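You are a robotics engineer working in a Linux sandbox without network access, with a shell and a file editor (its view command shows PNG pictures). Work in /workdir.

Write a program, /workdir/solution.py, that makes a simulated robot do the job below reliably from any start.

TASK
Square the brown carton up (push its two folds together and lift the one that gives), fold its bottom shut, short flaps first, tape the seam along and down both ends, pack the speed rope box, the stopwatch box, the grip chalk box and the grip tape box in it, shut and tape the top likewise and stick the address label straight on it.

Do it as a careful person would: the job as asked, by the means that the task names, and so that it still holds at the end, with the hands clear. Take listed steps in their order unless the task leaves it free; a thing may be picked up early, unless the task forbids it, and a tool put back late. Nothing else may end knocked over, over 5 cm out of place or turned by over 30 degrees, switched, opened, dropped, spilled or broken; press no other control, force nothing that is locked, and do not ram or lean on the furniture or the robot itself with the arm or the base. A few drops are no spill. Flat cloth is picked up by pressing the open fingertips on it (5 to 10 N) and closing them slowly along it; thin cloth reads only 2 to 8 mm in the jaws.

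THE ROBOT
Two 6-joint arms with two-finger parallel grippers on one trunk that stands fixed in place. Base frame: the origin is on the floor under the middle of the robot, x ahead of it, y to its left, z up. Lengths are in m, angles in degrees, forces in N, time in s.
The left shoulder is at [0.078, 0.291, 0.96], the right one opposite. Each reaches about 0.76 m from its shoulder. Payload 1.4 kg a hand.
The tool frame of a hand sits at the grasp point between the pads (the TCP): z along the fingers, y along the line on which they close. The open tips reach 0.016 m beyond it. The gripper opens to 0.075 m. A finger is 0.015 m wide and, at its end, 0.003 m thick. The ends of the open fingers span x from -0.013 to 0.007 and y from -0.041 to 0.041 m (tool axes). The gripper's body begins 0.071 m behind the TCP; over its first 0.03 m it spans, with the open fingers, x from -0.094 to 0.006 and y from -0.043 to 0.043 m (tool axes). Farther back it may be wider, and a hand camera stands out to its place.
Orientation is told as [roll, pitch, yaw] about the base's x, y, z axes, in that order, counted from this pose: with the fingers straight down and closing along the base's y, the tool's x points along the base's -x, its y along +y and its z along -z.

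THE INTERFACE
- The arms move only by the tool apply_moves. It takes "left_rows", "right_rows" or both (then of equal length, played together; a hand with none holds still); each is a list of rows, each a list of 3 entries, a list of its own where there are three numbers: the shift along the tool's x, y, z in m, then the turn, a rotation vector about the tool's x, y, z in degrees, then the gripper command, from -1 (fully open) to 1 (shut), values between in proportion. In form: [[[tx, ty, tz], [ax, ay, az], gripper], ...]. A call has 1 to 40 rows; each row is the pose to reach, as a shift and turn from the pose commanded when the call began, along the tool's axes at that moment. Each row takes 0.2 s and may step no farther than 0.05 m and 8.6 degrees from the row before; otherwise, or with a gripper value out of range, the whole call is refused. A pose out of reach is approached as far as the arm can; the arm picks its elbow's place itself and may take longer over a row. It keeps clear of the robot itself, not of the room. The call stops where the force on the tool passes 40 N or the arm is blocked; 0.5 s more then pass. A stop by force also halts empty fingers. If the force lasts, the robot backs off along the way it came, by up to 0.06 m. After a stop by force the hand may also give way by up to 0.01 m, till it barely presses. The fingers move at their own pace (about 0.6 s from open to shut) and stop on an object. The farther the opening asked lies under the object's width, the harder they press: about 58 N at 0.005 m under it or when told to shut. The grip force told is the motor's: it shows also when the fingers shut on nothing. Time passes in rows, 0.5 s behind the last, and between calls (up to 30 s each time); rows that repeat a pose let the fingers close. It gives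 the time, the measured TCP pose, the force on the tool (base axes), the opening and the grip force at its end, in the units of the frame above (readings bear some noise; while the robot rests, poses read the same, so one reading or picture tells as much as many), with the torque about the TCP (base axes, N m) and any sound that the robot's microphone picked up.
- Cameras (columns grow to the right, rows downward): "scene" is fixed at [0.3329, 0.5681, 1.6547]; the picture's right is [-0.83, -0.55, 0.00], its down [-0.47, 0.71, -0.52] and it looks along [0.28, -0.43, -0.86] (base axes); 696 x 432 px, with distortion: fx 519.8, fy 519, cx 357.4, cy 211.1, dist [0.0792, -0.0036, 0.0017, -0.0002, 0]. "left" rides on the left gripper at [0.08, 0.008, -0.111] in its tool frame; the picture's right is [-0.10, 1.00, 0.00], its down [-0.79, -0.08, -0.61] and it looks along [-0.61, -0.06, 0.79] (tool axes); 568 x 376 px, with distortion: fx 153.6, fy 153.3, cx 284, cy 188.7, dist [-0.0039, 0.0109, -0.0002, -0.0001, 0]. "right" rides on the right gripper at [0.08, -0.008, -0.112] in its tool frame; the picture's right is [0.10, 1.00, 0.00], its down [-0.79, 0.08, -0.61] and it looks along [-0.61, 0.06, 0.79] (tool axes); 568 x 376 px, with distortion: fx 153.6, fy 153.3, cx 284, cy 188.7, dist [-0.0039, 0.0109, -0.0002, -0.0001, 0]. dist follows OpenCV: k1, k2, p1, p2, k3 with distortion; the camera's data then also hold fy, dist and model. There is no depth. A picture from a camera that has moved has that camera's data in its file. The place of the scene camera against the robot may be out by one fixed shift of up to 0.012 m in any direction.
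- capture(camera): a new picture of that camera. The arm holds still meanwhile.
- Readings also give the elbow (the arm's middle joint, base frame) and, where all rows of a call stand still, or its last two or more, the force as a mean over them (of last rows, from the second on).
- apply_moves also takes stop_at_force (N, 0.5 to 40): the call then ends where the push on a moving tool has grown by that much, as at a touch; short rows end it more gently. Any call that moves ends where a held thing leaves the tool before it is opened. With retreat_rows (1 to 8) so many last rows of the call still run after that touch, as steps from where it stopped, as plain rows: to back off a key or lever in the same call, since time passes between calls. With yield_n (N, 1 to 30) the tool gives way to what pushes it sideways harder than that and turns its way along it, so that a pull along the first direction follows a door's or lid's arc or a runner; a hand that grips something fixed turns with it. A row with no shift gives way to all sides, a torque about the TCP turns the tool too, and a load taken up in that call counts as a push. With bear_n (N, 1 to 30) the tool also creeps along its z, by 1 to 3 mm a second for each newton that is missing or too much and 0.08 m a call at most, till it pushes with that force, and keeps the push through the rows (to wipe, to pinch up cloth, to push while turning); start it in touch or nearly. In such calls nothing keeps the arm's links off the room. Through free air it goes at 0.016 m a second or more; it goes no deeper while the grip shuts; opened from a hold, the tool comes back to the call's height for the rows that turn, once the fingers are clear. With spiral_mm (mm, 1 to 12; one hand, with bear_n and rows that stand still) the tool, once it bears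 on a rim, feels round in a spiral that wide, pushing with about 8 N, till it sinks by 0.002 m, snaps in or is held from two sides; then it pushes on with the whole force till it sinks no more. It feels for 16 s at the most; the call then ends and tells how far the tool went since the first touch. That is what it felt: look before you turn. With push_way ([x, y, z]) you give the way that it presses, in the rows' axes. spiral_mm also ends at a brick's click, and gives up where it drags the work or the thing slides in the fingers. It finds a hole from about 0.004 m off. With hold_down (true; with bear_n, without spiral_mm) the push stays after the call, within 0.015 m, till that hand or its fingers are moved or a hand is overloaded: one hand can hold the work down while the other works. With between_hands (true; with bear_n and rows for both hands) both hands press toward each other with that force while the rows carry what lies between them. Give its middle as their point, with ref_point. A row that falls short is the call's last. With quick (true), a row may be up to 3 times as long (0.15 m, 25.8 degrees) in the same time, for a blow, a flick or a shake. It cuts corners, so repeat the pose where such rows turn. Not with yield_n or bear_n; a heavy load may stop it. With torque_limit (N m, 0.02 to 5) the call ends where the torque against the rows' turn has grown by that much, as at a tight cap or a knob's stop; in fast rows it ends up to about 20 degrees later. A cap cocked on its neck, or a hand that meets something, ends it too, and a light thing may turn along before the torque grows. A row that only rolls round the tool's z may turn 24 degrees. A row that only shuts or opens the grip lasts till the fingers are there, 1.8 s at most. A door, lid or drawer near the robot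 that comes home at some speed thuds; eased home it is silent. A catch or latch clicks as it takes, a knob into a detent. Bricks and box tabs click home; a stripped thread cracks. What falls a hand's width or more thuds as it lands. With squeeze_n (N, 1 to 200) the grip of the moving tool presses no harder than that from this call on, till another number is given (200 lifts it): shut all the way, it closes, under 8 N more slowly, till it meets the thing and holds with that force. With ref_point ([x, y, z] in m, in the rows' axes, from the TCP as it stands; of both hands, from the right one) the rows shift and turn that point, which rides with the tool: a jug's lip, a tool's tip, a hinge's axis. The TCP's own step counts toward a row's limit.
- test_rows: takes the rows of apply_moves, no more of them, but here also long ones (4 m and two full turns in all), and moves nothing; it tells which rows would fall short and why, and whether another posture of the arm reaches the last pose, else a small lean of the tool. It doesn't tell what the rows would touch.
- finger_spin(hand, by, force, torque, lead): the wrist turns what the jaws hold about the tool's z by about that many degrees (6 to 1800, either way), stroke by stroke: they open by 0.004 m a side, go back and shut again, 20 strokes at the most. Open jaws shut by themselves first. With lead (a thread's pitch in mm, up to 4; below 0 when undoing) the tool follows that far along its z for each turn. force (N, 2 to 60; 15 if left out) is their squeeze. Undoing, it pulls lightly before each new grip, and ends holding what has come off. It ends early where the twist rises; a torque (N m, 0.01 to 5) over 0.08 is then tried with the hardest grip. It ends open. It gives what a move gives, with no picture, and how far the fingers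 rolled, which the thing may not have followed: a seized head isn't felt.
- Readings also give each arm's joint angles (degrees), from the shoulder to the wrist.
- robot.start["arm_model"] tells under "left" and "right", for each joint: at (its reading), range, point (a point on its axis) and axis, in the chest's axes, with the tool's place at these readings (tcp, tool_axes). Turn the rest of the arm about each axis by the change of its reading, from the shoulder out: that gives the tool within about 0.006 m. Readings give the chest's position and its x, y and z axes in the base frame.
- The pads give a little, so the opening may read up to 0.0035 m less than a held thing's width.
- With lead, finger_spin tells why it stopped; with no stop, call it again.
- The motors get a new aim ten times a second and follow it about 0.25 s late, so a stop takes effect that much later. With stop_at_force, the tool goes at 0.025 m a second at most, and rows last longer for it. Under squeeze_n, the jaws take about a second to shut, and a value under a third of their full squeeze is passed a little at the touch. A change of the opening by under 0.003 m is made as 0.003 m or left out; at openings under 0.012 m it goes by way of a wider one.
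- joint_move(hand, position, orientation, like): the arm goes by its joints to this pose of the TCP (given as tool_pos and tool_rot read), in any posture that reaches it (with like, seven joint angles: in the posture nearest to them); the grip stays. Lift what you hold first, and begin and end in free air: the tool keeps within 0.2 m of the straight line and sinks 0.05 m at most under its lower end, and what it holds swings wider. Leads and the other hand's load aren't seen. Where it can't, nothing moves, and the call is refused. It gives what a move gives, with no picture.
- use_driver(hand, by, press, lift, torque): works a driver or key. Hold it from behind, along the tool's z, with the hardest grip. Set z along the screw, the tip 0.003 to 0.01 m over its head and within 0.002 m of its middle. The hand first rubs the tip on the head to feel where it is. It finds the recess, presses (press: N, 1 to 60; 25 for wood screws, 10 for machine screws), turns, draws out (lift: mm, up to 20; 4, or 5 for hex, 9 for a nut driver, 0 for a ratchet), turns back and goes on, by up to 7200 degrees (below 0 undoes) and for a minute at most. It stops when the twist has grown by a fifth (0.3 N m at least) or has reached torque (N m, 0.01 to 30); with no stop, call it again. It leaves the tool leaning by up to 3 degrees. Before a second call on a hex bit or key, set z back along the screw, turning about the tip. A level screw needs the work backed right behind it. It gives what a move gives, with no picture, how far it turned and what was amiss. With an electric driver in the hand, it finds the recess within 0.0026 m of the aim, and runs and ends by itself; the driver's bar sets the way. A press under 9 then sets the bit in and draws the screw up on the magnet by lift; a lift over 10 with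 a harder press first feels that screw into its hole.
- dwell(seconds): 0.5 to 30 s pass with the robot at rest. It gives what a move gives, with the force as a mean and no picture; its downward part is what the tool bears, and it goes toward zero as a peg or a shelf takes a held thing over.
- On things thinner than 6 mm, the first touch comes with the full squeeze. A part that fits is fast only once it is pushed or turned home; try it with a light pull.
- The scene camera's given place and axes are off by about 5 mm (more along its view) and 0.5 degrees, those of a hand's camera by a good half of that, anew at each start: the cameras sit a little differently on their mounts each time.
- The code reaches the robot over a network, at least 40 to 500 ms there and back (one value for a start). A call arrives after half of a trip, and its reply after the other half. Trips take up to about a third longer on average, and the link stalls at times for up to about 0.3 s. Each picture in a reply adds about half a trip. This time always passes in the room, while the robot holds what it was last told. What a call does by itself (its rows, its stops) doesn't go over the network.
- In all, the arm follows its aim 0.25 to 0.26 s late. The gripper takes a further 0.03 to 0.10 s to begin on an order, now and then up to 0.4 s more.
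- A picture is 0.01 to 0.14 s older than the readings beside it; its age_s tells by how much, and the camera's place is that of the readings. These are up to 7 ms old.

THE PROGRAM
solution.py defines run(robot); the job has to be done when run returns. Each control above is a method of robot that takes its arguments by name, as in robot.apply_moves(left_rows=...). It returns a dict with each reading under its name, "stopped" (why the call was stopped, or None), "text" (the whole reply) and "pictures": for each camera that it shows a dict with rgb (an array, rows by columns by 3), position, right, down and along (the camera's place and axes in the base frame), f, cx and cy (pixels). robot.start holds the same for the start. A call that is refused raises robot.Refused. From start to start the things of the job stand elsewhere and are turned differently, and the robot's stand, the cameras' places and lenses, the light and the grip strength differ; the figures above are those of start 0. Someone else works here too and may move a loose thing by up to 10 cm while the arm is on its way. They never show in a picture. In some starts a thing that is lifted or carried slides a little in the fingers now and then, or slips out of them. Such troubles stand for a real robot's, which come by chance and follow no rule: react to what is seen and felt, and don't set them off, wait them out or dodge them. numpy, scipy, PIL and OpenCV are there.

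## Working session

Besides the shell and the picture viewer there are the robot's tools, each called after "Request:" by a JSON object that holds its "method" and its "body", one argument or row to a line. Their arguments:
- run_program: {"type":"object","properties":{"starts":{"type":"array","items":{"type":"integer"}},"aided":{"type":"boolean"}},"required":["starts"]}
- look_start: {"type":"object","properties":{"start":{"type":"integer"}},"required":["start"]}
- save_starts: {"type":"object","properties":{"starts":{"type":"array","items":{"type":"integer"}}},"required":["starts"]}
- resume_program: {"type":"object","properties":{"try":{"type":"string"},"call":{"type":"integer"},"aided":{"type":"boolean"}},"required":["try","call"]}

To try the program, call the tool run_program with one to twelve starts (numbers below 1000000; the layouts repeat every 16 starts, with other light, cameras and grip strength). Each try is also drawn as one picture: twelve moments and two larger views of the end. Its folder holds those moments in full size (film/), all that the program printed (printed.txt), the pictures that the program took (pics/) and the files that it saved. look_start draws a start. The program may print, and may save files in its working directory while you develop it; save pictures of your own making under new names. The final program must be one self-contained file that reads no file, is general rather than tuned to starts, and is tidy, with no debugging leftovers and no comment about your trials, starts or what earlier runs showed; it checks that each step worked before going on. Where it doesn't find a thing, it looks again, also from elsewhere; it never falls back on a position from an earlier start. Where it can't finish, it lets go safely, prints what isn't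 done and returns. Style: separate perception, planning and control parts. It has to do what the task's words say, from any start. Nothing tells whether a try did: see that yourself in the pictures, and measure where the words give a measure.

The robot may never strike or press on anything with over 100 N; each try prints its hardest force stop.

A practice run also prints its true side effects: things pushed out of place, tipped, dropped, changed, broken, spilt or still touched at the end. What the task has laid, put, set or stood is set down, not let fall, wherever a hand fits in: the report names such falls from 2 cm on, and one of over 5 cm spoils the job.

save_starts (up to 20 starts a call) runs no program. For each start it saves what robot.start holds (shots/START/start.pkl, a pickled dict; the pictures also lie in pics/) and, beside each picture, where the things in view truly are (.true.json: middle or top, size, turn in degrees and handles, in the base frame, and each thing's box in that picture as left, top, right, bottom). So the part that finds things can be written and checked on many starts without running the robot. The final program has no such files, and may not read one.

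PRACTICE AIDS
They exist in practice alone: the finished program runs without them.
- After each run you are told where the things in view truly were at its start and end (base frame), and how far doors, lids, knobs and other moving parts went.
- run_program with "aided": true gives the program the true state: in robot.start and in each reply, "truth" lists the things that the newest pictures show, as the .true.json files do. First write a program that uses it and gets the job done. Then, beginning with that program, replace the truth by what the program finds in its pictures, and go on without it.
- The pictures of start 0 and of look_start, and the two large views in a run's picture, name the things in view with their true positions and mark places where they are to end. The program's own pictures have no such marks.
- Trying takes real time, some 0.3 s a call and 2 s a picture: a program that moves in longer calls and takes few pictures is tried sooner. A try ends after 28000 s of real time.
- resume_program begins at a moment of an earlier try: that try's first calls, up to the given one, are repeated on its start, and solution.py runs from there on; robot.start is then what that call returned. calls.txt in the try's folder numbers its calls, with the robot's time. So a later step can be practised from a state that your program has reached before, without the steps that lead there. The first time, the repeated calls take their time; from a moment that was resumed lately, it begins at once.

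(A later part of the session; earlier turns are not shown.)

```bash
cd /workdir/dev; sed -n 1,470p src/40_skills.py
```

```text
# =====================================================================================
# The job: moving the carton about
# =====================================================================================

UPSIDE_DOWN, UPRIGHT = MAT + 0.124, MAT + 0.05
SHUT_FLAPS = dict.fromkeys(range(4), 90)
ASIDE = 0.061


def mat_front(worker):
    return worker.things["mat"].pose.p[0] - MAT_SIZE[0] / 2


def mat_right(worker):
    return worker.things["mat"].pose.p[1] - MAT_SIZE[1] / 2


def bring(worker, wish, needs, move, turns=(0,), content=0.8):
    """Moves the carton, by move(worker, goal), until it stands about as well for needs(carton) as it can."""
    planner = worker.planner
    if planner.merit("carton", worker.carton, needs) > content:
        return
    goal = planner.station("carton", wish, needs, turns)
    best = planner.merit("carton", goal, needs)

    def there():
        distance, angle = worker.carton.pose.gap(goal.pose)
        return distance < 0.012 and angle < 3 or distance < 0.03 and angle < 7 and planner.merit("carton", worker.carton, needs) > best - 0.25

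    try:
        worker.until(there, lambda: move(worker, goal), "move the carton", 5)
    except Failed:
        if planner.merit("carton", worker.carton, needs) < min(0, best - 0.5):
            raise


def glide_poses(worker, goal):
    """The carton's poses, closely spaced, on a free way to its goal."""
    path = [worker.carton.pose] + worker.planner.glide("carton", worker.carton, goal)
    return [a.blend(b, t) for a, b in zip(path, path[1:]) for t in np.linspace(0, 1, 2 + int(a.gap(b)[1] / 6))[1:]]


def drag_flat(worker, goal):
    """Slides the flat carton under two fingertips, through 30 degrees at the most."""
    hands, start = worker.hands, worker.carton.pose
    poses = [pose for pose in glide_poses(worker, goal) if start.gap(pose)[1] < 31]
    across = rz(wrap(start.yaw - poses[-1].yaw) / 2) @ Y
    spots = {hand: start.local(start.p + 0.003 * Z - 0.085 * side * across) for hand, side in SIDE.items()}

    def pressing(pose, before=None):
        pulls = {hand: pose.at(spot) - (before or pose).at(spot) for hand, spot in spots.items()}
        return {hand: fingertip_on(hand, pose.at(spots[hand]), 2.2 * pull / (np.linalg.norm(pull) + 0.001) - 4 * Z)
                for hand, pull in pulls.items()}

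    worker.go(**shifted(pressing(start), 0.09 * Z))
    worker.confirm("carton", *HANDS)
    hands.together(shifted(pressing(start), 0.01 * Z), pressing(start), speed=0.06, rest=2)
    for before, pose in zip([start] + poses, poses):
        hands.together(pressing(before.blend(pose, 0.1), before), pressing(pose, before), speed=0.05, rest=0)
    hands.together(pressing(poses[-1]), shifted(pressing(poses[-1]), FREE), shifted(pressing(poses[-1]), 0.09 * Z), speed=0.08)
    worker.look("carton", worker.carton.but(pose=poses[-1]), worker.carton)


def tow(worker, goal, hand, pose_on, weight):
    """Draws the open carton by a flap, and takes some of its weight off the mat."""
    hands, carton = worker.hands, worker.carton
    if hand not in worker.pinching:
        worker.pinch(hand, pose_on, 0.06 * Z, squeeze=50 if weight > Carton.WEIGHT else 30)
    worker.park(OTHER[hand])
    grasp, poses = carton.pose.inverse() @ hands.target(hand), glide_poses(worker, goal)
    lift = 0.004 * Z * (weight > 0)
    hands.load[hand] = weight, grasp.local(FREE) * (weight <= Carton.WEIGHT)
    hands.move(hand, *[Way(pose @ grasp + lift, push=FREE) for pose in [carton.pose] + poses], speed=0.05, spin=20)
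    hands.load[hand] = None
    hands.move(hand, poses[-1] @ grasp, rest=2)
    worker.things["carton"] = goal
    worker.unpinch(hand, 0.06 * Z)
    worker.look("carton", goal, carton)


def take_by_the_sides(worker, hold):
    """Brings both fingertips to the long walls; hold(force, gap) gives their waypoints."""
    hands = worker.hands
    worker.go(**shifted(hold(0, 0.04), 0.05 * Z))
    hands.together(hold(0, 0.015), speed=0.08)
    hands.together(hold(0, 0), hold(9, 0), speed=0.04, rest=2)


def leave_the_sides(worker, hold):
    worker.hands.load.update(left=None, right=None)
    worker.hands.together(hold(9, 0), hold(5, 0), hold(0, 0), hold(0, 0.03), speed=0.035)
    worker.hands.together(shifted(hold(0, 0.05), 0.06 * Z))


def side_hold(carton, force=0.0, gap=0.0):
    return by_the_sides(carton, carton.pose.p, -45, force, gap, 34)


def slide_by_the_sides(worker, goal):
    """Shifts the shut carton between two fingertips."""
    carton, poses = worker.carton, glide_poses(worker, goal)
    weight = carton.WEIGHT + sum(box.WEIGHT for box in worker.packed.values())
    take_by_the_sides(worker, functools.partial(side_hold, carton))
    worker.hands.load.update(left=(weight / 2, TIP), right=(weight / 2, TIP))
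    worker.hands.together(*[side_hold(carton.but(pose=pose + 0.005 * Z), 9) for pose in [carton.pose] + poses], speed=0.05, spin=20)
    worker.things["carton"] = goal
    leave_the_sides(worker, functools.partial(side_hold, goal))
    worker.look("carton", goal, carton)


# =====================================================================================
# The job: moving the boxes about
# =====================================================================================

def box_at(worker, name, x, y, yaw):
    box = worker.things[name]
    return box.but(pose=Pose((x, y, MAT + box.size[2] / 2), rz(yaw)))


def drag_box(worker, name, spot):
    """Draws a box that cannot be gripped where it lies toward a spot, with a fingertip on its top."""
    hands, box, plan = worker.hands, worker.things[name], worker.planner.drag(name, spot)
    if not plan:
        raise Failed(f"the {name} is out of reach")
    hand, touch, goal = plan
    back, shift = 0.04 * Z - 0.04 * (box.pose @ touch).R[:, 2], goal.pose.p - box.pose.p
    worker.go(**{hand: Way(box.pose @ touch, SHUT) + back})
    touch = Way(worker.confirm(name, hand).pose @ touch, SHUT)
    hands.move(hand, touch + 0.01 * Z, touch.pushing(-4 * Z), speed=0.05, rest=2)
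    hands.move(hand, Way(push=2.5 * unit(shift) - 4 * Z), touch.pose + shift, Way(push=FREE), speed=0.03)
    hands.move(hand, touch + (shift + 0.015 * Z), touch + (shift + back))
    worker.look(name, goal, box, hands=[hand])


def ferry(worker, name, spot):
    """Moves a box to this spot if one grasp will do for it, and else nearer."""
    planner, box = worker.planner, worker.things[name]
    holds = planner.box_holds(name)
    if not holds:
        return drag_box(worker, name, spot)

    def needs(hand, grasp):
        return lambda there: ([there], [{hand: Way(there.pose @ grasp.pose, grasp.jaws)}])

    def nearer(hand):
        grasp = next(grasp for _, holder, grasp in holds if holder == hand)
        x, y, _ = box.pose.blend(spot.pose, min(1, 0.24 / (box.pose.gap(spot.pose)[0] + 0.001))).p
        return hand, grasp, planner.station(name, box_at(worker, name, x, y, box.pose.yaw), needs(hand, grasp), (0, -20, 20, -40, 40), 0.18)

    for _, hand, grasp in holds:
        goal = max((spot, spot.varied(0, 0, 180)), key=lambda there: planner.merit(name, there, needs(hand, grasp)))
        if abs(grasp.pose.R[1, 1]) > 0.999 and planner.merit(name, goal, needs(hand, grasp)) > 0.4:
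            break
    else:
        hand, grasp, goal = min(map(nearer, sorted({hand for _, hand, _ in holds})), key=lambda move: move[2].pose.gap(spot.pose)[0])
    worker.pick(hand, name, grasp, box.size[1], 25)
    worker.carry(hand, goal, grasp.jaws)
    worker.look(name, hands=[hand], views=[worker.picture(hand)])


def shift_box(worker, name, spot, will_do, tries):
    """Ferries a box toward spot() until will_do(box)."""
    def done():
        return name in worker.packed or worker.things[name] and will_do(worker.things[name])

    worker.until(done, lambda: worker.put_back(*worker.cargo) if worker.cargo else ferry(worker, name, spot()), f"move the {name}", tries)


def make_room(worker, wish, needs, turns):
    """Moves boxes to the left if they keep the carton from a good place, or would be out of reach behind it."""
    planner, middle = worker.planner, worker.things["mat"].pose.p[1]
    behind = [name for name in Box.KINDS if worker.things[name].pose.p[1] < middle]
    for names in [behind] + [behind + [name] for name in Box.KINDS if name not in behind] + [list(Box.KINDS)]:
        place = planner.without(*names).station("carton", wish, needs, turns)
        if planner.without(*names).merit("carton", place, needs) > 0.65:
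            break
    room = planner.room_for(*needs(place))

    def aside(box):
        return [box], [{"left": Way(box.pose @ box_grasp(box, 0, 0.02, 0), WIDE, loose=True)}], room + (0, 0, 0, 0.01)

    def spot(name):
        x, y, _ = worker.things[name].pose.p
        wish = box_at(worker, name, np.clip(x, 0.36, 0.52), max(y + 0.08, middle + 0.3), 0)
        return planner.station(name, wish, aside, (0, 30, -30, 60, -60, 90), 0.18)

    def will_do(box):
        return box.pose.p[1] > middle and clearance(room, Blocks(box.hull())) > 0.01

    for name in names:
        with contextlib.suppress(Failed):
            shift_box(worker, name, functools.partial(spot, name), will_do, 5)
        if worker.cargo:
            worker.put_back(*worker.cargo)


# =====================================================================================
# The job: squaring the carton up and standing it on its head
# =====================================================================================

def squaring_needs(carton):
    tube = carton.sheared(80, 3)
    first, second = Squaring(carton), Squaring(tube)
    return [carton, carton.sheared(130, 3)], [first.around(), first.raising(75), second.raising(95), {"right": second.overbending(135)},
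                                              {"right": Erecting(tube, tube).approach()[0]}]


def take_by_the_folds(worker):
    hands = worker.hands
    worker.go(**shifted(Squaring(worker.carton).around(), 0.12 * Z))
    carton = worker.confirm("carton", *HANDS)
    squaring = Squaring(carton)
    hands.together(shifted(squaring.around(), 0.015 * Z))
    hands.settle(*HANDS)
    hands.together(shifted(squaring.around(), -0.002 * Z), squaring.around(pressed=True), speed=0.03, rest=2)
    squaring = Squaring(carton.but(pose=carton.pose - (0.007 + hands.lag("left") @ squaring.along) * squaring.along))
    hands.move("right", Way(push=-Z), squaring.fold(squaring.start, -Z), speed=0.03, rest=2)
    return squaring


def lead_fold(hands, squaring, start, goal, force=4.0, rest=1):
    shears = np.linspace(start, goal, 2 + int(abs(goal - start) / 4))[1:]
    hands.together(*[squaring.raising(shear, force) for shear in shears], speed=0.04, rest=rest)
    if np.linalg.norm(hands.lag("right")) > 0.028:
        raise Failed("the fingers slipped off the folds")


def leave_the_fold(hands, squaring, start, goal):
    hands.move("right", *[squaring.fold(shear, gap=0.003) for shear in np.linspace(start, goal, 10)[1:]], speed=0.04)
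    hands.move("right", Way(hands.target("right"), 0.045) + (0.02 * squaring.along + 0.03 * Z))


def break_open(worker):
    """While the carton only tilts and does not open, the fingertips stay as far apart as they were."""
    hands, squaring = worker.hands, take_by_the_folds(worker)
    lead, flat = functools.partial(lead_fold, hands, squaring), squaring.FLAT

    def span():
        return np.linalg.norm(hands.pose("left").at(TIP) - hands.pose("right").at(TIP))

    lead(flat, flat, 2)
    for force in (15, 21, 27):
        lead(flat, flat, 9)
        squaring.floor -= (hands.lag("left") + hands.lag("right")) @ squaring.along / 2 * squaring.along
        lead(flat, flat, 9)
        wide = span()
        lead(flat, 10, 9)
        lead(10, 10, force, rest=3)
        lead(10, 38, force)
        if span() < wide - 0.01:
            lead(38, 78)
            leave_the_fold(hands, squaring, 78, 35)
            break
        lead(38, flat, 8)
    else:
        lead(flat, flat, 0)
    hands.move("left", Way(push=FREE), squaring.stop(0.03) + 0.05 * Z)
    worker.look("carton", *worker.carton.sheared(30, 3).likely_upsets())


def overbend_folds(worker):
    """The creases keep more than half of their greatest bend."""
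    hands, squaring = worker.hands, take_by_the_folds(worker)
    for start, goal in itertools.pairwise(np.linspace(squaring.start, 95, 3)):
        lead_fold(hands, squaring, start, goal)
    hands.move("right", squaring.overbending(100), speed=0.04, rest=3)
    hands.move("left", Way(push=FREE), squaring.stop(0.06) + 0.07 * Z, squaring.stop(0.16) + 0.18 * Z)
    hands.move("right", *[squaring.overbending(shear) for shear in np.linspace(100, 136, 8)[1:]], speed=0.04, rest=6)
    leave_the_fold(hands, squaring, 136, 88)
    worker.look("carton", *worker.carton.sheared(80, 3).likely_upsets())


def creasing_needs(lying, standing):
    erecting = Erecting(lying, standing)
    moments = [{"right": way} for way in erecting.ways()[2::2]]
    for hand, side in SIDE.items():
        holder = Way(side_pinch(standing, OTHER[hand], 2 + side), SHUT)
        moments += [{hand: short_flap_push(standing, hand, aside).way(angle, 0, *off), OTHER[hand]: holder}
                    for aside, angle, *off in ((0, 0, 0.06, 0.04), (ASIDE, 5), (ASIDE, 45), (0, 60), (0, 140))]
    return [standing, erecting.tilted(33, 1, 0)], moments


def stand_on_its_head(worker):
    hands, lying = worker.hands, worker.carton
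    wish = Carton(Pose((max(0.455, mat_front(worker) + 0.075), -0.06, UPSIDE_DOWN), rz(-90)), lying.shear)
    standing = worker.planner.station("carton", wish, functools.partial(creasing_needs, lying), (0, -8, 8, 16))
    erecting = Erecting(lying, standing)
    worker.park("left")
    worker.go(right=erecting.approach()[0])
    hands.move("right", *erecting.approach()[1:], speed=0.05, rest=2)
    worker.close_on_flap("right", 8, 0.045)
    hands.load["right"] = 0.7, FREE
    hands.move("right", *erecting.ways()[:2], speed=0.06)
    worker.close_on_flap("right", 20, 0.03)
    hands.move("right", *erecting.ways()[2:], speed=0.08, rest=2)
    hands.load["right"] = None
    hands.move("right", Way(), rest=2)
    worker.look("carton", standing, lying)


def square_up(worker):
    flat, turns = worker.carton, (0, -10, 10, -20, 20)
    wish = flat.varied(0, 0, wrap(-90 - flat.pose.yaw) * 0.7)
    make_room(worker, wish, squaring_needs, turns)
    bring(worker, wish, squaring_needs, drag_flat, turns, 0.6)

    def act():
        shear = worker.carton.shear
        (break_open if shear < 15 else overbend_folds if shear < 66 else stand_on_its_head)(worker)

    worker.until(lambda: worker.carton.stands(), act, "square the carton up", 14)


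# =====================================================================================
# The job: folding the flaps
# =====================================================================================

def look_at_flaps(worker, expected):
    """Looks at the carton, whose flaps should now stand at these angles, or else about where they were."""
    carton = worker.carton
    ranges = {wall: (min(angle, carton.upper[wall]) - 10, min(90, max(angle, carton.upper[wall]) + 20)) for wall, angle in expected.items()}
    return worker.look("carton", carton.folded(expected), carton, flaps=ranges)


def swing(hands, pushes, start, goal, holder=None, most=0.5):
    """Turns flaps step by step, pushing the harder the more they lag, and returns how far they went.

    A hand that holds the carton pushes back."""
    sign, angles, moments = np.sign(goal - start), dict.fromkeys(pushes, start), dict.fromkeys(pushes, 0.15)
    for _ in range(int(abs(goal - start) / 10) + 8):
        pace = min(sign * goal, sign * np.mean(list(angles.values())) + 14)
        ahead = {hand: sign * min(pace, sign * angle + 14) for hand, angle in angles.items()}
        ways = {hand: push.way(ahead[hand], moments[hand]) for hand, push in pushes.items()}
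        if holder:
            ways[holder] = Way(push=ways[OTHER[holder]].push * (-1, -1, 0) - 2 * Z)
        hands.together(ways, speed=0.04)
        for hand, push in pushes.items():
            angles[hand] = push.angle(hands.pose(hand), ahead[hand])
            moments[hand] = np.clip(moments[hand] + 0.008 * sign * (ahead[hand] - angles[hand]), 0.1, most)
        if all(sign * (goal - angle) < 5 for angle in angles.values()) or max(np.linalg.norm(hands.lag(hand)) for hand in pushes) > 0.03:
            break
    return angles


def crease_short_flap(worker, hand):
    """One hand holds the open tube by a long flap; the other overbends a short flap, so that it stays about shut.

    Until a short flap stands between the long ones, a push at its middle would shear the tube: it begins next to the held wall."""
    hands, holder, wall, held = worker.hands, OTHER[hand], 1 - SIDE[hand], 2 + SIDE[hand]
    if holder not in worker.pinching:
        worker.pinch(holder, lambda carton: side_pinch(carton, holder, held), 0.06 * Z, WIDE, 20)
        hands.move(holder, Way(push=-2 * Z))
    if hand in worker.pinching:
        worker.unpinch(hand, 0.06 * Z - 0.02 * SIDE[hand] * Y, (0.015, 0.03, 0.045, 0.06))
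        worker.look("carton")
    carton = worker.carton
    square, start, aside = carton.sheared(90, held), carton.upper[wall], max(carton.upper[::2]) < 25
    push = short_flap_push(square, hand)
    first = short_flap_push(carton.sheared(85, held), hand, ASIDE) if aside else push

    def ease_off(path, *angles):
        hands.together(*[{hand: path.way(angle), holder: Way(push=-2 * Z)} for angle in angles], speed=0.05)

    worker.go(**{hand: first.way(start, gap=0.06, beyond=0.04 * (start < 30))})
    hands.move(hand, first.way(start, gap=0.018), speed=0.06)
    hands.settle(hand)
    if aside:
        if swing(hands, {hand: first}, start, 50, holder, 0.4)[hand] < 33:
            ease_off(first, start)
            hands.move(hand, first.way(start, gap=0.04))
            return let_tube_relax(worker, holder)
        start = 26
        ease_off(first, 35, start)
        hands.move(hand, first.way(start, gap=0.012), push.way(start, gap=0.012), speed=0.06, rest=2)
    swing(hands, {hand: push}, start, 140, holder)
    ease_off(push, 110, 90, 75)
    hands.move(hand, push.way(70, gap=0.06))
    worker.things["carton"] = square
    look_at_flaps(worker, {wall: 80})


def let_tube_relax(worker, holder):
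    """Lifted off the mat, a tube that has been sheared too far springs back."""
    hands, carton = worker.hands, worker.carton
    hands.move(holder, Way(hands.target(holder)) + 0.02 * Z, Way(hands.target(holder), push=-2 * Z), speed=0.05, rest=2)
    worker.look("carton", *[carton.sheared(shear, 2 - SIDE[holder]) for shear in (80, 90, 100)], flaps={0: (0, 20), 2: (0, 20)})


def press_top_short_flaps(worker):
    hands, pushes = worker.hands, top_short_flap_pushes(worker.carton)
    start = min(worker.carton.upper[::2])
    worker.go(**shifted(flaps_pushed(pushes, start, gap=0.025), 0.06 * Z))
    hands.together(flaps_pushed(pushes, start, gap=0.012), speed=0.06, rest=2)
    swing(hands, pushes, start, 128)
    hands.together(*[flaps_pushed(pushes, angle) for angle in (105, 85, 70)], speed=0.05)
    hands.together(flaps_pushed(pushes, 65, gap=0.05))
    look_at_flaps(worker, {0: 74, 2: 74})


def turned_flap(carton, wall, angle):
    pose = end_pinch(carton, wall, angle)
    return Way(pose, push=-4 * Z * (angle > 0), at=pose.local(carton.pose.at(-0.075, 0, 0.05)))


def turn_long_flap(worker, wall, bend=60):
    """The left hand turns a long flap over the short ones and keeps hold of it; for the first, the right hand holds these down."""
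    hands, carton, start = worker.hands, worker.carton, worker.carton.upper[wall]
    outward = carton.hinge(wall).R @ rx(-start) @ Z
    worker.pinch("left", lambda _: end_pinch(carton, wall, start), 0.045 * outward - 0.03 * carton.pose.R[:, 0] * (start > -30))
    if start < -10:
        hands.move("left", *[turned_flap(carton, wall, angle) for angle in np.linspace(start, 0, 6)[1:]], spin=20, rest=2)
    if wall == 1:
        worker.things["carton"] = carton.folded({wall: max(start, 0)})
        worker.go(right=presser(carton) + 0.1 * Z)
        hands.move("right", presser(carton) + 0.03 * Z, presser(carton).pushing(-3 * Z), speed=0.06, rest=3)
    for angles in ((5, 10, 20), (30, 40), (50, 56, bend)):
        hands.move("left", *[turned_flap(carton, wall, max(angle, start)) for angle in angles], spin=20, rest=3)
    if wall == 1:
        hands.move("right", presser(carton) + (0.02 * Z - 0.01 * carton.pose.R[:, 1]), presser(carton) + 0.08 * Z, speed=0.08)
    worker.things["carton"] = carton.folded({wall: bend})


def crease_long_flap(worker, wall):
    """Let go, a long flap springs back by half of its greatest bend."""
    hands, carton = worker.hands, worker.carton
    turn_long_flap(worker, wall, 68)
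    if wall == 1:
        hands.move("right", presser(carton) + (0.1 * Z - 0.15 * carton.pose.R[:, 1]), speed=0.08)
    hands.move("left", turned_flap(carton, wall, 38).pushing(FREE), spin=25, rest=2)
    worker.unpinch("left", 0.02 * Z - 0.055 * carton.pose.R[:, 0], (0.012, 0.025))
    worker.things["carton"] = carton
    look_at_flaps(worker, {wall: 34})


def take_over_flap(worker, push):
    """The right fingertip takes a long flap over from the left hand and presses it shut."""
    worker.hands.move("right", push.way(57, gap=0.03), push.way(57), push.way(57, 0.18), speed=0.06, rest=2)
    worker.unpinch("left", off_the_end(worker.carton, worker.hands.target("left")), (0.012,))
    worker.hands.move("right", push.way(70, 0.3), push.way(80, 0.35), push.way(92, 0.48), speed=0.04, rest=2)


def crease_spread_flap(worker):
    """A flap that has been spread springs back so far that it has to be shut all the way, to keep the short flaps down."""
    carton, push = worker.carton, covering_push(worker.carton)
    turn_long_flap(worker, 1)
    take_over_flap(worker, push)
    worker.hands.move("right", push.way(70, 0.1), push.way(50), push.way(30), push.way(30, gap=0.02, beyond=0.04), speed=0.05)
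    worker.things["carton"] = carton
    look_at_flaps(worker, {1: 28})


def press_long_flaps(worker):
    hands, pushes = worker.hands, long_flap_pushes(worker.carton)
    start = min(worker.carton.upper[1::2]) - 3
    worker.go(**shifted(flaps_pushed(pushes, start, gap=0.015), 0.04 * Z))
    hands.together(flaps_pushed(pushes, start, gap=0.012), speed=0.06, rest=2)
    for angle, moment in ((start + 7, 0.1), (max(45, start + 15), 0.25), (60, 0.32), (75, 0.33), (92, 0.4)):
        hands.together(flaps_pushed(pushes, angle, moment), speed=0.04)
    hands.together(flaps_pushed(pushes, 70), flaps_pushed(pushes, 50), speed=0.05)
    hands.together(shifted(flaps_pushed(pushes, 45, gap=0.03), 0.02 * Z))
    look_at_flaps(worker, {1: 48, 3: 48})


def taping_needs(carton):
    taping = Taping(carton, GUN_TAPING_GRASP)
    first, second = [Taping.APPROACH[1], Taping.FIRST_HALF[-1]], [Taping.SECOND_HALF[1], Taping.LAST_WALL[-1], Taping.CUT[-1]]
    guns = [Gun(taping.way(*row).pose @ GUN_TAPING_GRASP.inverse()) for row in Taping.APPROACH + Taping.leaving(62)[:1]]
    return [carton] + guns, taping.moments(second, steadying(carton)) + taping.moments(first, astride(carton, 90))
```

```bash
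cd /workdir/dev; sed -n 470,865p src/40_skills.py
```

```text
    return [carton] + guns, taping.moments(second, steadying(carton)) + taping.moments(first, astride(carton, 90))


def sealing_needs(carton, bend):
    shapes, moments = taping_needs(carton)
    moments += [{"left": Way(end_pinch(carton, 1, angle), SHUT), "right": presser(carton)} for angle in (0, bend)]
    return shapes, moments + [{"left": Way(end_pinch(carton, wall, angle), SHUT)}
                              for wall in (1, 3) for angle in (min(0, carton.upper[wall]), bend)]


def sealing_place(worker):
    return worker.carton.put(max(0.487, mat_front(worker) + 0.09), -0.065, -33)


def fold_bottom(worker):
    for hand, side in SIDE.items():
        worker.until(lambda: worker.carton.upper[1 - side] > 62, lambda: crease_short_flap(worker, hand), "fold a short flap", 5)

    def pose_on(carton):
        return side_pinch(carton, "left", 3)

    def needs(carton):
        shapes, moments = sealing_needs(carton, 68)
        return shapes, moments + [flaps_pushed(long_flap_pushes(carton), angle) for angle in (28, 92)] + [{"left": Way(pose_on(carton), SHUT)}]

    bring(worker, sealing_place(worker), needs, functools.partial(tow, hand="left", pose_on=pose_on, weight=0), (0, -5, 5, -10, 10), 1)
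    for wall in (1, 3):
        worker.until(lambda: worker.carton.upper[wall] > 18, lambda: crease_long_flap(worker, wall), "fold a long flap")
    worker.until(lambda: min(worker.carton.upper[1::2]) > 41, lambda: press_long_flaps(worker), "press the long flaps down")


def fold_top(worker):
    def needs(carton):
        shapes, moments = sealing_needs(carton, 60)
        pushes, near = top_short_flap_pushes(carton), long_flap_pushes(carton)["right"]
        for wall, push in ((1, covering_push(carton)), (3, near)):
            pose = end_pinch(carton, wall, 60)
            moments += [{"left": Way(pose) + shift, "right": push.way(57)} for shift in (FREE, off_the_end(carton, pose))]
        moments += [{"left": astride(carton, 25, True), "right": near.way(90)}]
        return shapes, moments + [flaps_pushed(pushes, angle) for angle in (0, 128)] + [{"right": Way(towing_pinch(carton), SHUT)}]

    bring(worker, sealing_place(worker), needs, functools.partial(tow, hand="right", pose_on=towing_pinch, weight=2), (0, -5, 5, -10, 10), 1)
    worker.until(lambda: min(worker.carton.upper[::2]) > 50, lambda: press_top_short_flaps(worker), "fold the short flaps")
    worker.until(lambda: worker.carton.upper[1] > 18, lambda: crease_spread_flap(worker), "fold a long flap")


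# =====================================================================================
# The job: taping
# =====================================================================================

GUN_JAWS, GUN_HANDLE = 0.06, 0.0217


def take_gun(worker, grasp):
    if "right" not in worker.cargo:
        worker.pick("right", "tape gun", Way(grasp, GUN_JAWS), GUN_HANDLE, 200, -(worker.things["tape gun"].pose @ grasp).R[:, 2])


def put_gun(worker, place):
    worker.carry("right", place, GUN_JAWS)
    worker.look("tape gun", hands=["right"], views=[worker.picture("right")])


def shift_gun(worker, place, what):
    def there():
        gun = worker.things["tape gun"]
        return gun is not None and gun.pose.gap(place.pose)[0] < 0.015 and gun.pose.gap(place.pose)[1] < 8

    def act():
        take_gun(worker, GUN_CARRYING_GRASP)
        put_gun(worker, place)

    worker.until(there, act, what, 4)


def gun_needs(gun):
    grasps = (GUN_CARRYING_GRASP, GUN_TAPING_GRASP, GUN_TAPING_GRASP @ Pose(-0.09 * Z))
    return [gun], [{"right": Way(gun.pose @ grasp, GUN_JAWS)} for grasp in grasps]


def lay_gun_ready(worker):
    """Turns the gun on the table, so that the hand can take it the other way round."""
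    gun, planner = worker.things["tape gun"], worker.planner
    if planner.merit("tape gun", gun, gun_needs) < 0.5:
        wish = gun.put(max(min(gun.pose.p[0], 0.46), mat_front(worker) + 0.08), min(gun.pose.p[1], mat_right(worker) - 0.14), 58)
        shift_gun(worker, planner.station("tape gun", wish, gun_needs, (0, -6, 6, -12, 12)), "lay the tape gun ready")


def bring_flaps_together(worker):
    """Flaps that stand too far apart for the left hand's span are brought down one after the other."""
    hands, carton = worker.hands, worker.carton
    start, push = carton.upper[1] - 3, long_flap_pushes(carton)["right"]
    turn_long_flap(worker, 3)
    worker.go(right=push.way(57, gap=0.05))
    take_over_flap(worker, push)
    worker.things["carton"] = carton.folded({3: 90})
    worker.go(left=astride(carton, start, True) + (0.04 * Z + 0.01 * carton.pose.R[:, 1]))
    hands.move("left", astride(carton, start, True) + 0.008 * carton.pose.R[:, 1], speed=0.05)
    hands.move("left", *[astride(carton, angle, True, 7.0 * (angle - start) / (90 - start)) for angle in np.linspace(start, 90, 8)],
               speed=0.04, rest=2)
    hands.follow(left=[Way(push=holding_down(carton))], right=[Way(push=FREE)], rest=2)
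    hands.move("right", push.way(90, gap=0.05) + 0.03 * Z, speed=0.08)


def press_flaps_together(worker):
    hands, carton = worker.hands, worker.carton
    start = min(np.mean(carton.upper[1::2]), 80) - 3
    worker.go(left=astride(carton, start) + 0.04 * Z)
    hands.move("left", astride(carton, start) + 0.005 * Z, speed=0.05)
    stages = ((45, 0.15), (55, 0.3), (65, 0.55), (75, 0.75), (85, 0.9), (90, 1))
    hands.move("left", *[astride(carton, max(angle, start)).pushing(share * holding_down(carton)) for angle, share in stages],
               speed=0.04, rest=3)


def hold_flaps_shut(worker):
    (press_flaps_together if min(worker.carton.upper[1::2]) > 40 else bring_flaps_together)(worker)
    if worker.hands.lag("left")[2] < -0.012:
        raise Failed("the long flaps did not go down")
    worker.look("carton", worker.carton.folded(SHUT_FLAPS))


def run_gun_along(worker):
    """The tape rips as it unrolls, about once in 27 mm, and snaps when it is cut. Returns whether it was laid in one piece."""
    hands, carton = worker.hands, worker.carton

    def play(force, *stages):
        hands.heard.clear()
        for rows in stages:
            hands.together(*taping.moments(rows, Way(push=force)), speed=0.04, rest=2)
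        return [sound for sound in hands.heard if sound in ("rip", "snap")]

    worker.go(right=Taping(carton, worker.cargo["right"].grasp).way(*Taping.APPROACH[0]))
    taping = Taping(carton, worker.check_cargo("right", [worker.picture(hand) for hand in HANDS]))
    if play(holding_down(carton), Taping.APPROACH, *[[row] for row in Taping.FIRST_WALL[:-3]], Taping.FIRST_WALL[-3:])[-1:] != ["rip"]:
        raise Failed("the tape did not stick")
    sounds = play(holding_down(carton), Taping.FIRST_HALF)
    over, beside = hands.target("left"), steadying(carton)
    hands.move("left", Way(push=FREE), over + carton.pose.R @ (-0.015, 0, 0.02), Way(over + carton.pose.R @ (-0.028, 0.05, 0.025), SHUT),
               beside + 0.025 * Z, speed=0.08)
    hands.move("left", beside.pushing(FREE), beside, speed=0.05, rest=2)
    sounds += play(beside.push, Taping.SECOND_HALF, Taping.LAST_WALL[:3], Taping.LAST_WALL[3:])
    for row in Taping.CUT:
        if "snap" in play(beside.push, [row]):
            break
    play(beside.push, Taping.leaving(row[2]))
    hands.move("left", Way(push=FREE), beside + 0.06 * Z)
    return sounds[:8] == ["rip"] * 8


def tape_seam(worker):
    taped = []

    def act():
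        if "right" in worker.cargo:
            put_gun(worker, worker.cargo["right"].origin)
        bring(worker, sealing_place(worker), taping_needs, slide_by_the_sides, (0, -5, 5, -10, 10), -0.4)
        lay_gun_ready(worker)
        worker.park("right")
        hold_flaps_shut(worker)
        take_gun(worker, GUN_TAPING_GRASP)
        worker.hands.shift("right", 0.06 * Z, rest=2)
        in_one_piece = run_gun_along(worker)
        worker.park("left")
        put_gun(worker, worker.cargo["right"].origin)
        taped.append(worker.sees_tape() and in_one_piece)

    worker.until(lambda: any(taped), act, "tape the seam")


def return_gun(worker):
    shift_gun(worker, worker.first_seen["tape gun"], "put the tape gun back")


# =====================================================================================
# The job: turning the carton over and packing it
# =====================================================================================

def turned_over(carton):
    """The carton that rests on its shut end, seen from its other end."""
    return Carton(carton.pose @ Pose(FREE, ry(180)), 180 - carton.shear, lower=(90,) * 4)


def tumbling_needs(carton):
    shapes, moments = [], []
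    while carton.pose.R[2, 2] > -0.7:
        tumble = Tumble(carton, carton)
        shapes += [tumble.turned(0), tumble.turned(45)]
        moments += [tumble.hold(angle) for angle in (0, 90)]
        carton = tumble.turned(90)
    upright = turned_over(carton)
    return shapes + [upright.folded({1: -110, 3: -110})], moments + [flaps_pushed(spreading_pushes(upright), angle) for angle in (0, -124)]


def tumbling_place(worker):
    carton = worker.carton
    x, y, _ = vec(max(0.45, mat_front(worker) + 0.075), -0.07, 0) - carton.pose.at(Tumble.CENTRE)
    return carton.varied(x, y, -carton.heading)


def tumble_once(worker):
    hands, carton = worker.hands, worker.carton
    tumble = Tumble(carton, worker.planner.station("carton", tumbling_place(worker), tumbling_needs))
    take_by_the_sides(worker, functools.partial(tumble.hold, 0, 0))
    hands.load.update(left=(0.45, TIP), right=(0.45, TIP))
    hands.together(*[tumble.hold(angle, 0.012) for angle in (0, 10, 20, 30, 40, 50, 60, 70, 80, 85)], speed=0.06, rest=2)
    worker.things["carton"] = tumble.turned(90)
    leave_the_sides(worker, functools.partial(tumble.hold, 90, 0))
    worker.look("carton", tumble.turned(90), tumble.turned(0), carton)


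def spread_long_flaps(worker):
    hands, pushes = worker.hands, spreading_pushes(worker.carton)
    start = max(worker.carton.upper[1::2])
    worker.go(**flaps_pushed(pushes, start, gap=0.002, beyond=0.067))
    hands.together(flaps_pushed(pushes, start, gap=0.009, beyond=0.027), flaps_pushed(pushes, start, gap=0.009), speed=0.05)
    swing(hands, pushes, start, -124)
    hands.together(flaps_pushed(pushes, -100, 0.1), flaps_pushed(pushes, -75), flaps_pushed(pushes, -60),
                   flaps_pushed(pushes, -60, gap=0.03, beyond=0.017), speed=0.05)
    look_at_flaps(worker, {1: -62, 3: -62})


def turn_over(worker):
    bring(worker, tumbling_place(worker), tumbling_needs, slide_by_the_sides, content=1)
    worker.until(lambda: worker.carton.pose.R[2, 2] < -0.9, lambda: tumble_once(worker), "turn the carton over", 5)
    worker.things["carton"] = turned_over(worker.carton)
    worker.until(lambda: max(worker.carton.upper[1::2]) < -45, lambda: spread_long_flaps(worker), "spread the long flaps")


def taking_needs(box):
    way = Way(box.pose @ Packing.grasp(box), WIDE)
    return [box], [{"right": way}]


def handing_needs(box):
    shapes, moments = taking_needs(box)
    return shapes, moments + [{"left": Way(box.pose @ box_grasp(box, 0, 0.02, -15), WIDE)}]


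def facing_ahead(box):
    return box.put(*box.pose.p[:2], wrap(box.pose.yaw, 180))


def hand_over(worker, name):
    """Brings a box to where the right hand can take it as it is to be packed."""
    def spot():
        wish = box_at(worker, name, max(0.38, mat_front(worker) + 0.05), worker.carton.pose.p[1] + 0.235, 0)
        return worker.planner.station(name, wish, handing_needs, (0, 15, 30, -15))

    shift_box(worker, name, spot, lambda box: worker.planner.merit(name, facing_ahead(box), taking_needs) > 0.25, 8)


def take_box(worker, name):
    hand_over(worker, name)
    if name not in worker.packed:
        box = worker.things[name] = facing_ahead(worker.things[name])
        worker.pick("right", name, Way(Packing.grasp(box), WIDE), box.size[1], 25)
        worker.hands.shift("right", 0.03 * Z)


def put_in(worker, name):
    hands, cargo = worker.hands, worker.cargo["right"]
    worker.go(right=Packing(worker.carton, worker.packed).descent(cargo.thing, cargo.grasp)[0])
    views = [worker.picture("right"), worker.view("left", worker.carton.corners(), [])]
    packing = Packing(worker.look("carton", hands=["left"], views=views), worker.packed)
    *above, floor = packing.descent(cargo.thing, worker.check_cargo("right", views))
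    worker.park("left")
    hands.move("right", *above, speed=0.08, rest=2)
    hands.settle("right")
    hands.lower("right", floor)
    worker.release("right", None)
    worker.stow(cargo.thing.but(pose=packing.place(cargo.thing)))
    hands.set_jaws("right", cargo.thing.size[1] + 0.008)
    hands.move("right", Way(hands.target("right")) + 0.025 * Z, *packing.way_out())
    worker.look_inside()


def shove_rope(worker):
    hands, packing = worker.hands, Packing(worker.carton, worker.packed)
    ways = packing.shove()
    worker.pinch("left", packing_pinch, 0.05 * Z)
    worker.go(right=ways[0])
    hands.move("right", *ways[1:3], speed=0.06, rest=2)
    hands.move("right", *ways[3:5], speed=0.03, rest=2)
    hands.move("right", ways[5], *packing.way_out(0.012))
    worker.unpinch("left", 0.04 * Z + 0.04 * worker.carton.pose.R[:, 1])
    worker.look_inside()


def part_boxes(worker):
    """Opens the jaws between two boxes, to make room for the last."""
    hands, packing = worker.hands, Packing(worker.carton, worker.packed)
    above, between = packing.parting()
    worker.go(right=packing.way_out()[-1])
    worker.park("left")
    hands.move("right", Way(jaws=SHUT), packing.way_out()[0], above, speed=0.08, rest=3)
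    hands.settle("right")
    if packing.gap()[1] > 0.01 and hands.lower("right", between):
        hands.set_jaws("right", *np.arange(0.015, 0.076, 0.006))
        hands.move("right", Way(jaws=0.05))
    hands.move("right", *packing.way_out())
    worker.look_inside()


def packing_needs(carton):
    packing, moments = Packing(carton), [{"right": Way(towing_pinch(carton), SHUT)}]
    for name in Packing.ORDER[:3]:
        box = Box(name, carton.pose)
        moments += [{"right": packing.descent(box, Packing.grasp(box))[k]} for k in (1, -1)]
    return [carton], moments + [{"right": way, "left": Way(packing_pinch(carton), SHUT)} for way in packing.shove()[2:5:2]]


def pack(worker):
    def packing():
        return Packing(worker.carton, worker.packed)

    wish = worker.carton.put(max(0.42, mat_front(worker) + 0.06), max(mat_right(worker) + 0.11, -0.26), 0)
    bring(worker, wish, packing_needs, functools.partial(tow, hand="right", pose_on=towing_pinch, weight=Carton.WEIGHT), (0, 8, -8, 16), 1)
    for name in Packing.ORDER:
        with contextlib.suppress(Failed):  # without room on the floor, a box comes to rest on the others
            if name == Packing.CHALK:
                worker.until(lambda: packing().room_beside_rope() > 0.094, lambda: shove_rope(worker), "shove the rope to the wall")
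            if name == Packing.WATCH:
                worker.until(lambda: packing().gap()[1] > 0.072, lambda: part_boxes(worker), "part the boxes", 2)
        worker.until(lambda: name in worker.packed, lambda: (put_in if worker.cargo else take_box)(worker, name), f"pack the {name}", 8)


# =====================================================================================
# The job: the label
# =====================================================================================

def label_taking(label):
    """The right hand at the label that stands out of the feeder, and on its way back."""
    stages = ((0, 0), (0.02, 0.003), (0.05, 0.008), (0.09, 0.02))
    return [Way(label.pose @ label_grasp(25) + label.pose.R @ (-far, 0, high), SHUT) for far, high in stages]


def labelling_needs(worker, carton):
    place, taking = label_place(carton), [{"right": way} for way in label_taking(worker.things["label feeder"].label())]
    laying = {"right": Way(place @ label_grasp(35), SHUT), "left": label_press(place)}
    return [carton], [laying, side_hold(carton)], worker.planner.room_for([], taking)


def take_label(worker):
    hands, back = worker.hands, -worker.things["label feeder"].pose.R[:, 0]
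    worker.go(right=Way(label_taking(worker.things["label feeder"].label())[0].pose, 0.03) + (0.05 * back + 0.06 * Z))
    label = worker.confirm("label feeder", "right").label()
    at, *away = label_taking(label)
    worker.descend("right", at.pose, 0.04 * back)
    worker.cargo["right"] = Cargo("address label", label, label_grasp(0), hands.grip("right", 15))
    hands.move("right", *away, speed=0.03)


def lay_label(worker):
    """The left fingertip tacks the label's free end down before the jaws let go."""
    hands, tilt = worker.hands, label_grasp(35) @ label_grasp(0).inverse()
    held = Label(label_place(worker.carton) @ tilt + 0.05 * Z)
    worker.go(right=Way(held.pose @ worker.cargo["right"].grasp, loose=True))
    views = []
    for _ in range(2):
        views.append(worker.view("left", np.vstack([held.corners()] * 4 + [worker.carton.corners()[:32]]), [], views, held.pose.R[:, 2]))
    place = label_place(worker.look("carton", hands=["left"], views=views))
    pose = place @ tilt @ worker.check_cargo("right", views) + 0.008 * Z
    worker.go(left=label_press(place) + (0.05 * Z + 0.06 * Y))
    worker.descend("right", pose, 0.035 * Z)
    hands.move("left", label_press(place) + 0.02 * Z, label_press(place), Way(push=-5 * Z), speed=0.05, rest=3)
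    worker.release("right", Label(place))
    hands.set_jaws("right", 0.012)
    hands.move("right", pose - 0.03 * place.R[:, 0], speed=0.03)
    hands.shift("right", 0.08 * Z - 0.03 * Y)
    worker.park("right")


def press_label(worker):
    hands, place = worker.hands, worker.things["address label"].pose
    if hands.target("left").gap(label_press(place).pose)[0] > 0.03:
        worker.go(left=label_press(place) + 0.04 * Z)
    for x, y in ((0, 0), (-0.028, 0.015), (-0.028, -0.015), (0.03, -0.015), (0.03, 0.015)):
        hands.move("left", Way(push=FREE), Way(hands.target("left")) + 0.012 * Z, label_press(place, x, y) + 0.012 * Z,
                   label_press(place, x, y), Way(push=-5 * Z), speed=0.05, rest=2)
    hands.move("left", Way(push=FREE), label_press(place) + 0.07 * Z)
    return worker.look("address label")


def stick_label(worker):
    pressed = []

    def laid():
        label = worker.things.get("address label")
        return label is not None and worker.carton.surrounds(label.pose.p) and label.pose.p[2] > worker.carton.pose.p[2] + 0.04

    wish = worker.carton.put(*worker.carton.pose.p[:2], 0)
    bring(worker, wish, functools.partial(labelling_needs, worker), slide_by_the_sides, (0, -10, 10, -20, 20), 0.8)
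    worker.until(laid, lambda: (lay_label if worker.cargo else take_label)(worker), "lay the label on", 6)
    worker.until(lambda: pressed, lambda: pressed.append(press_label(worker)), "press the label down", 2)
    if abs(wrap(pressed[0].pose.yaw - worker.carton.heading, 180)) > 6:
        raise Failed("the label is not straight")
```

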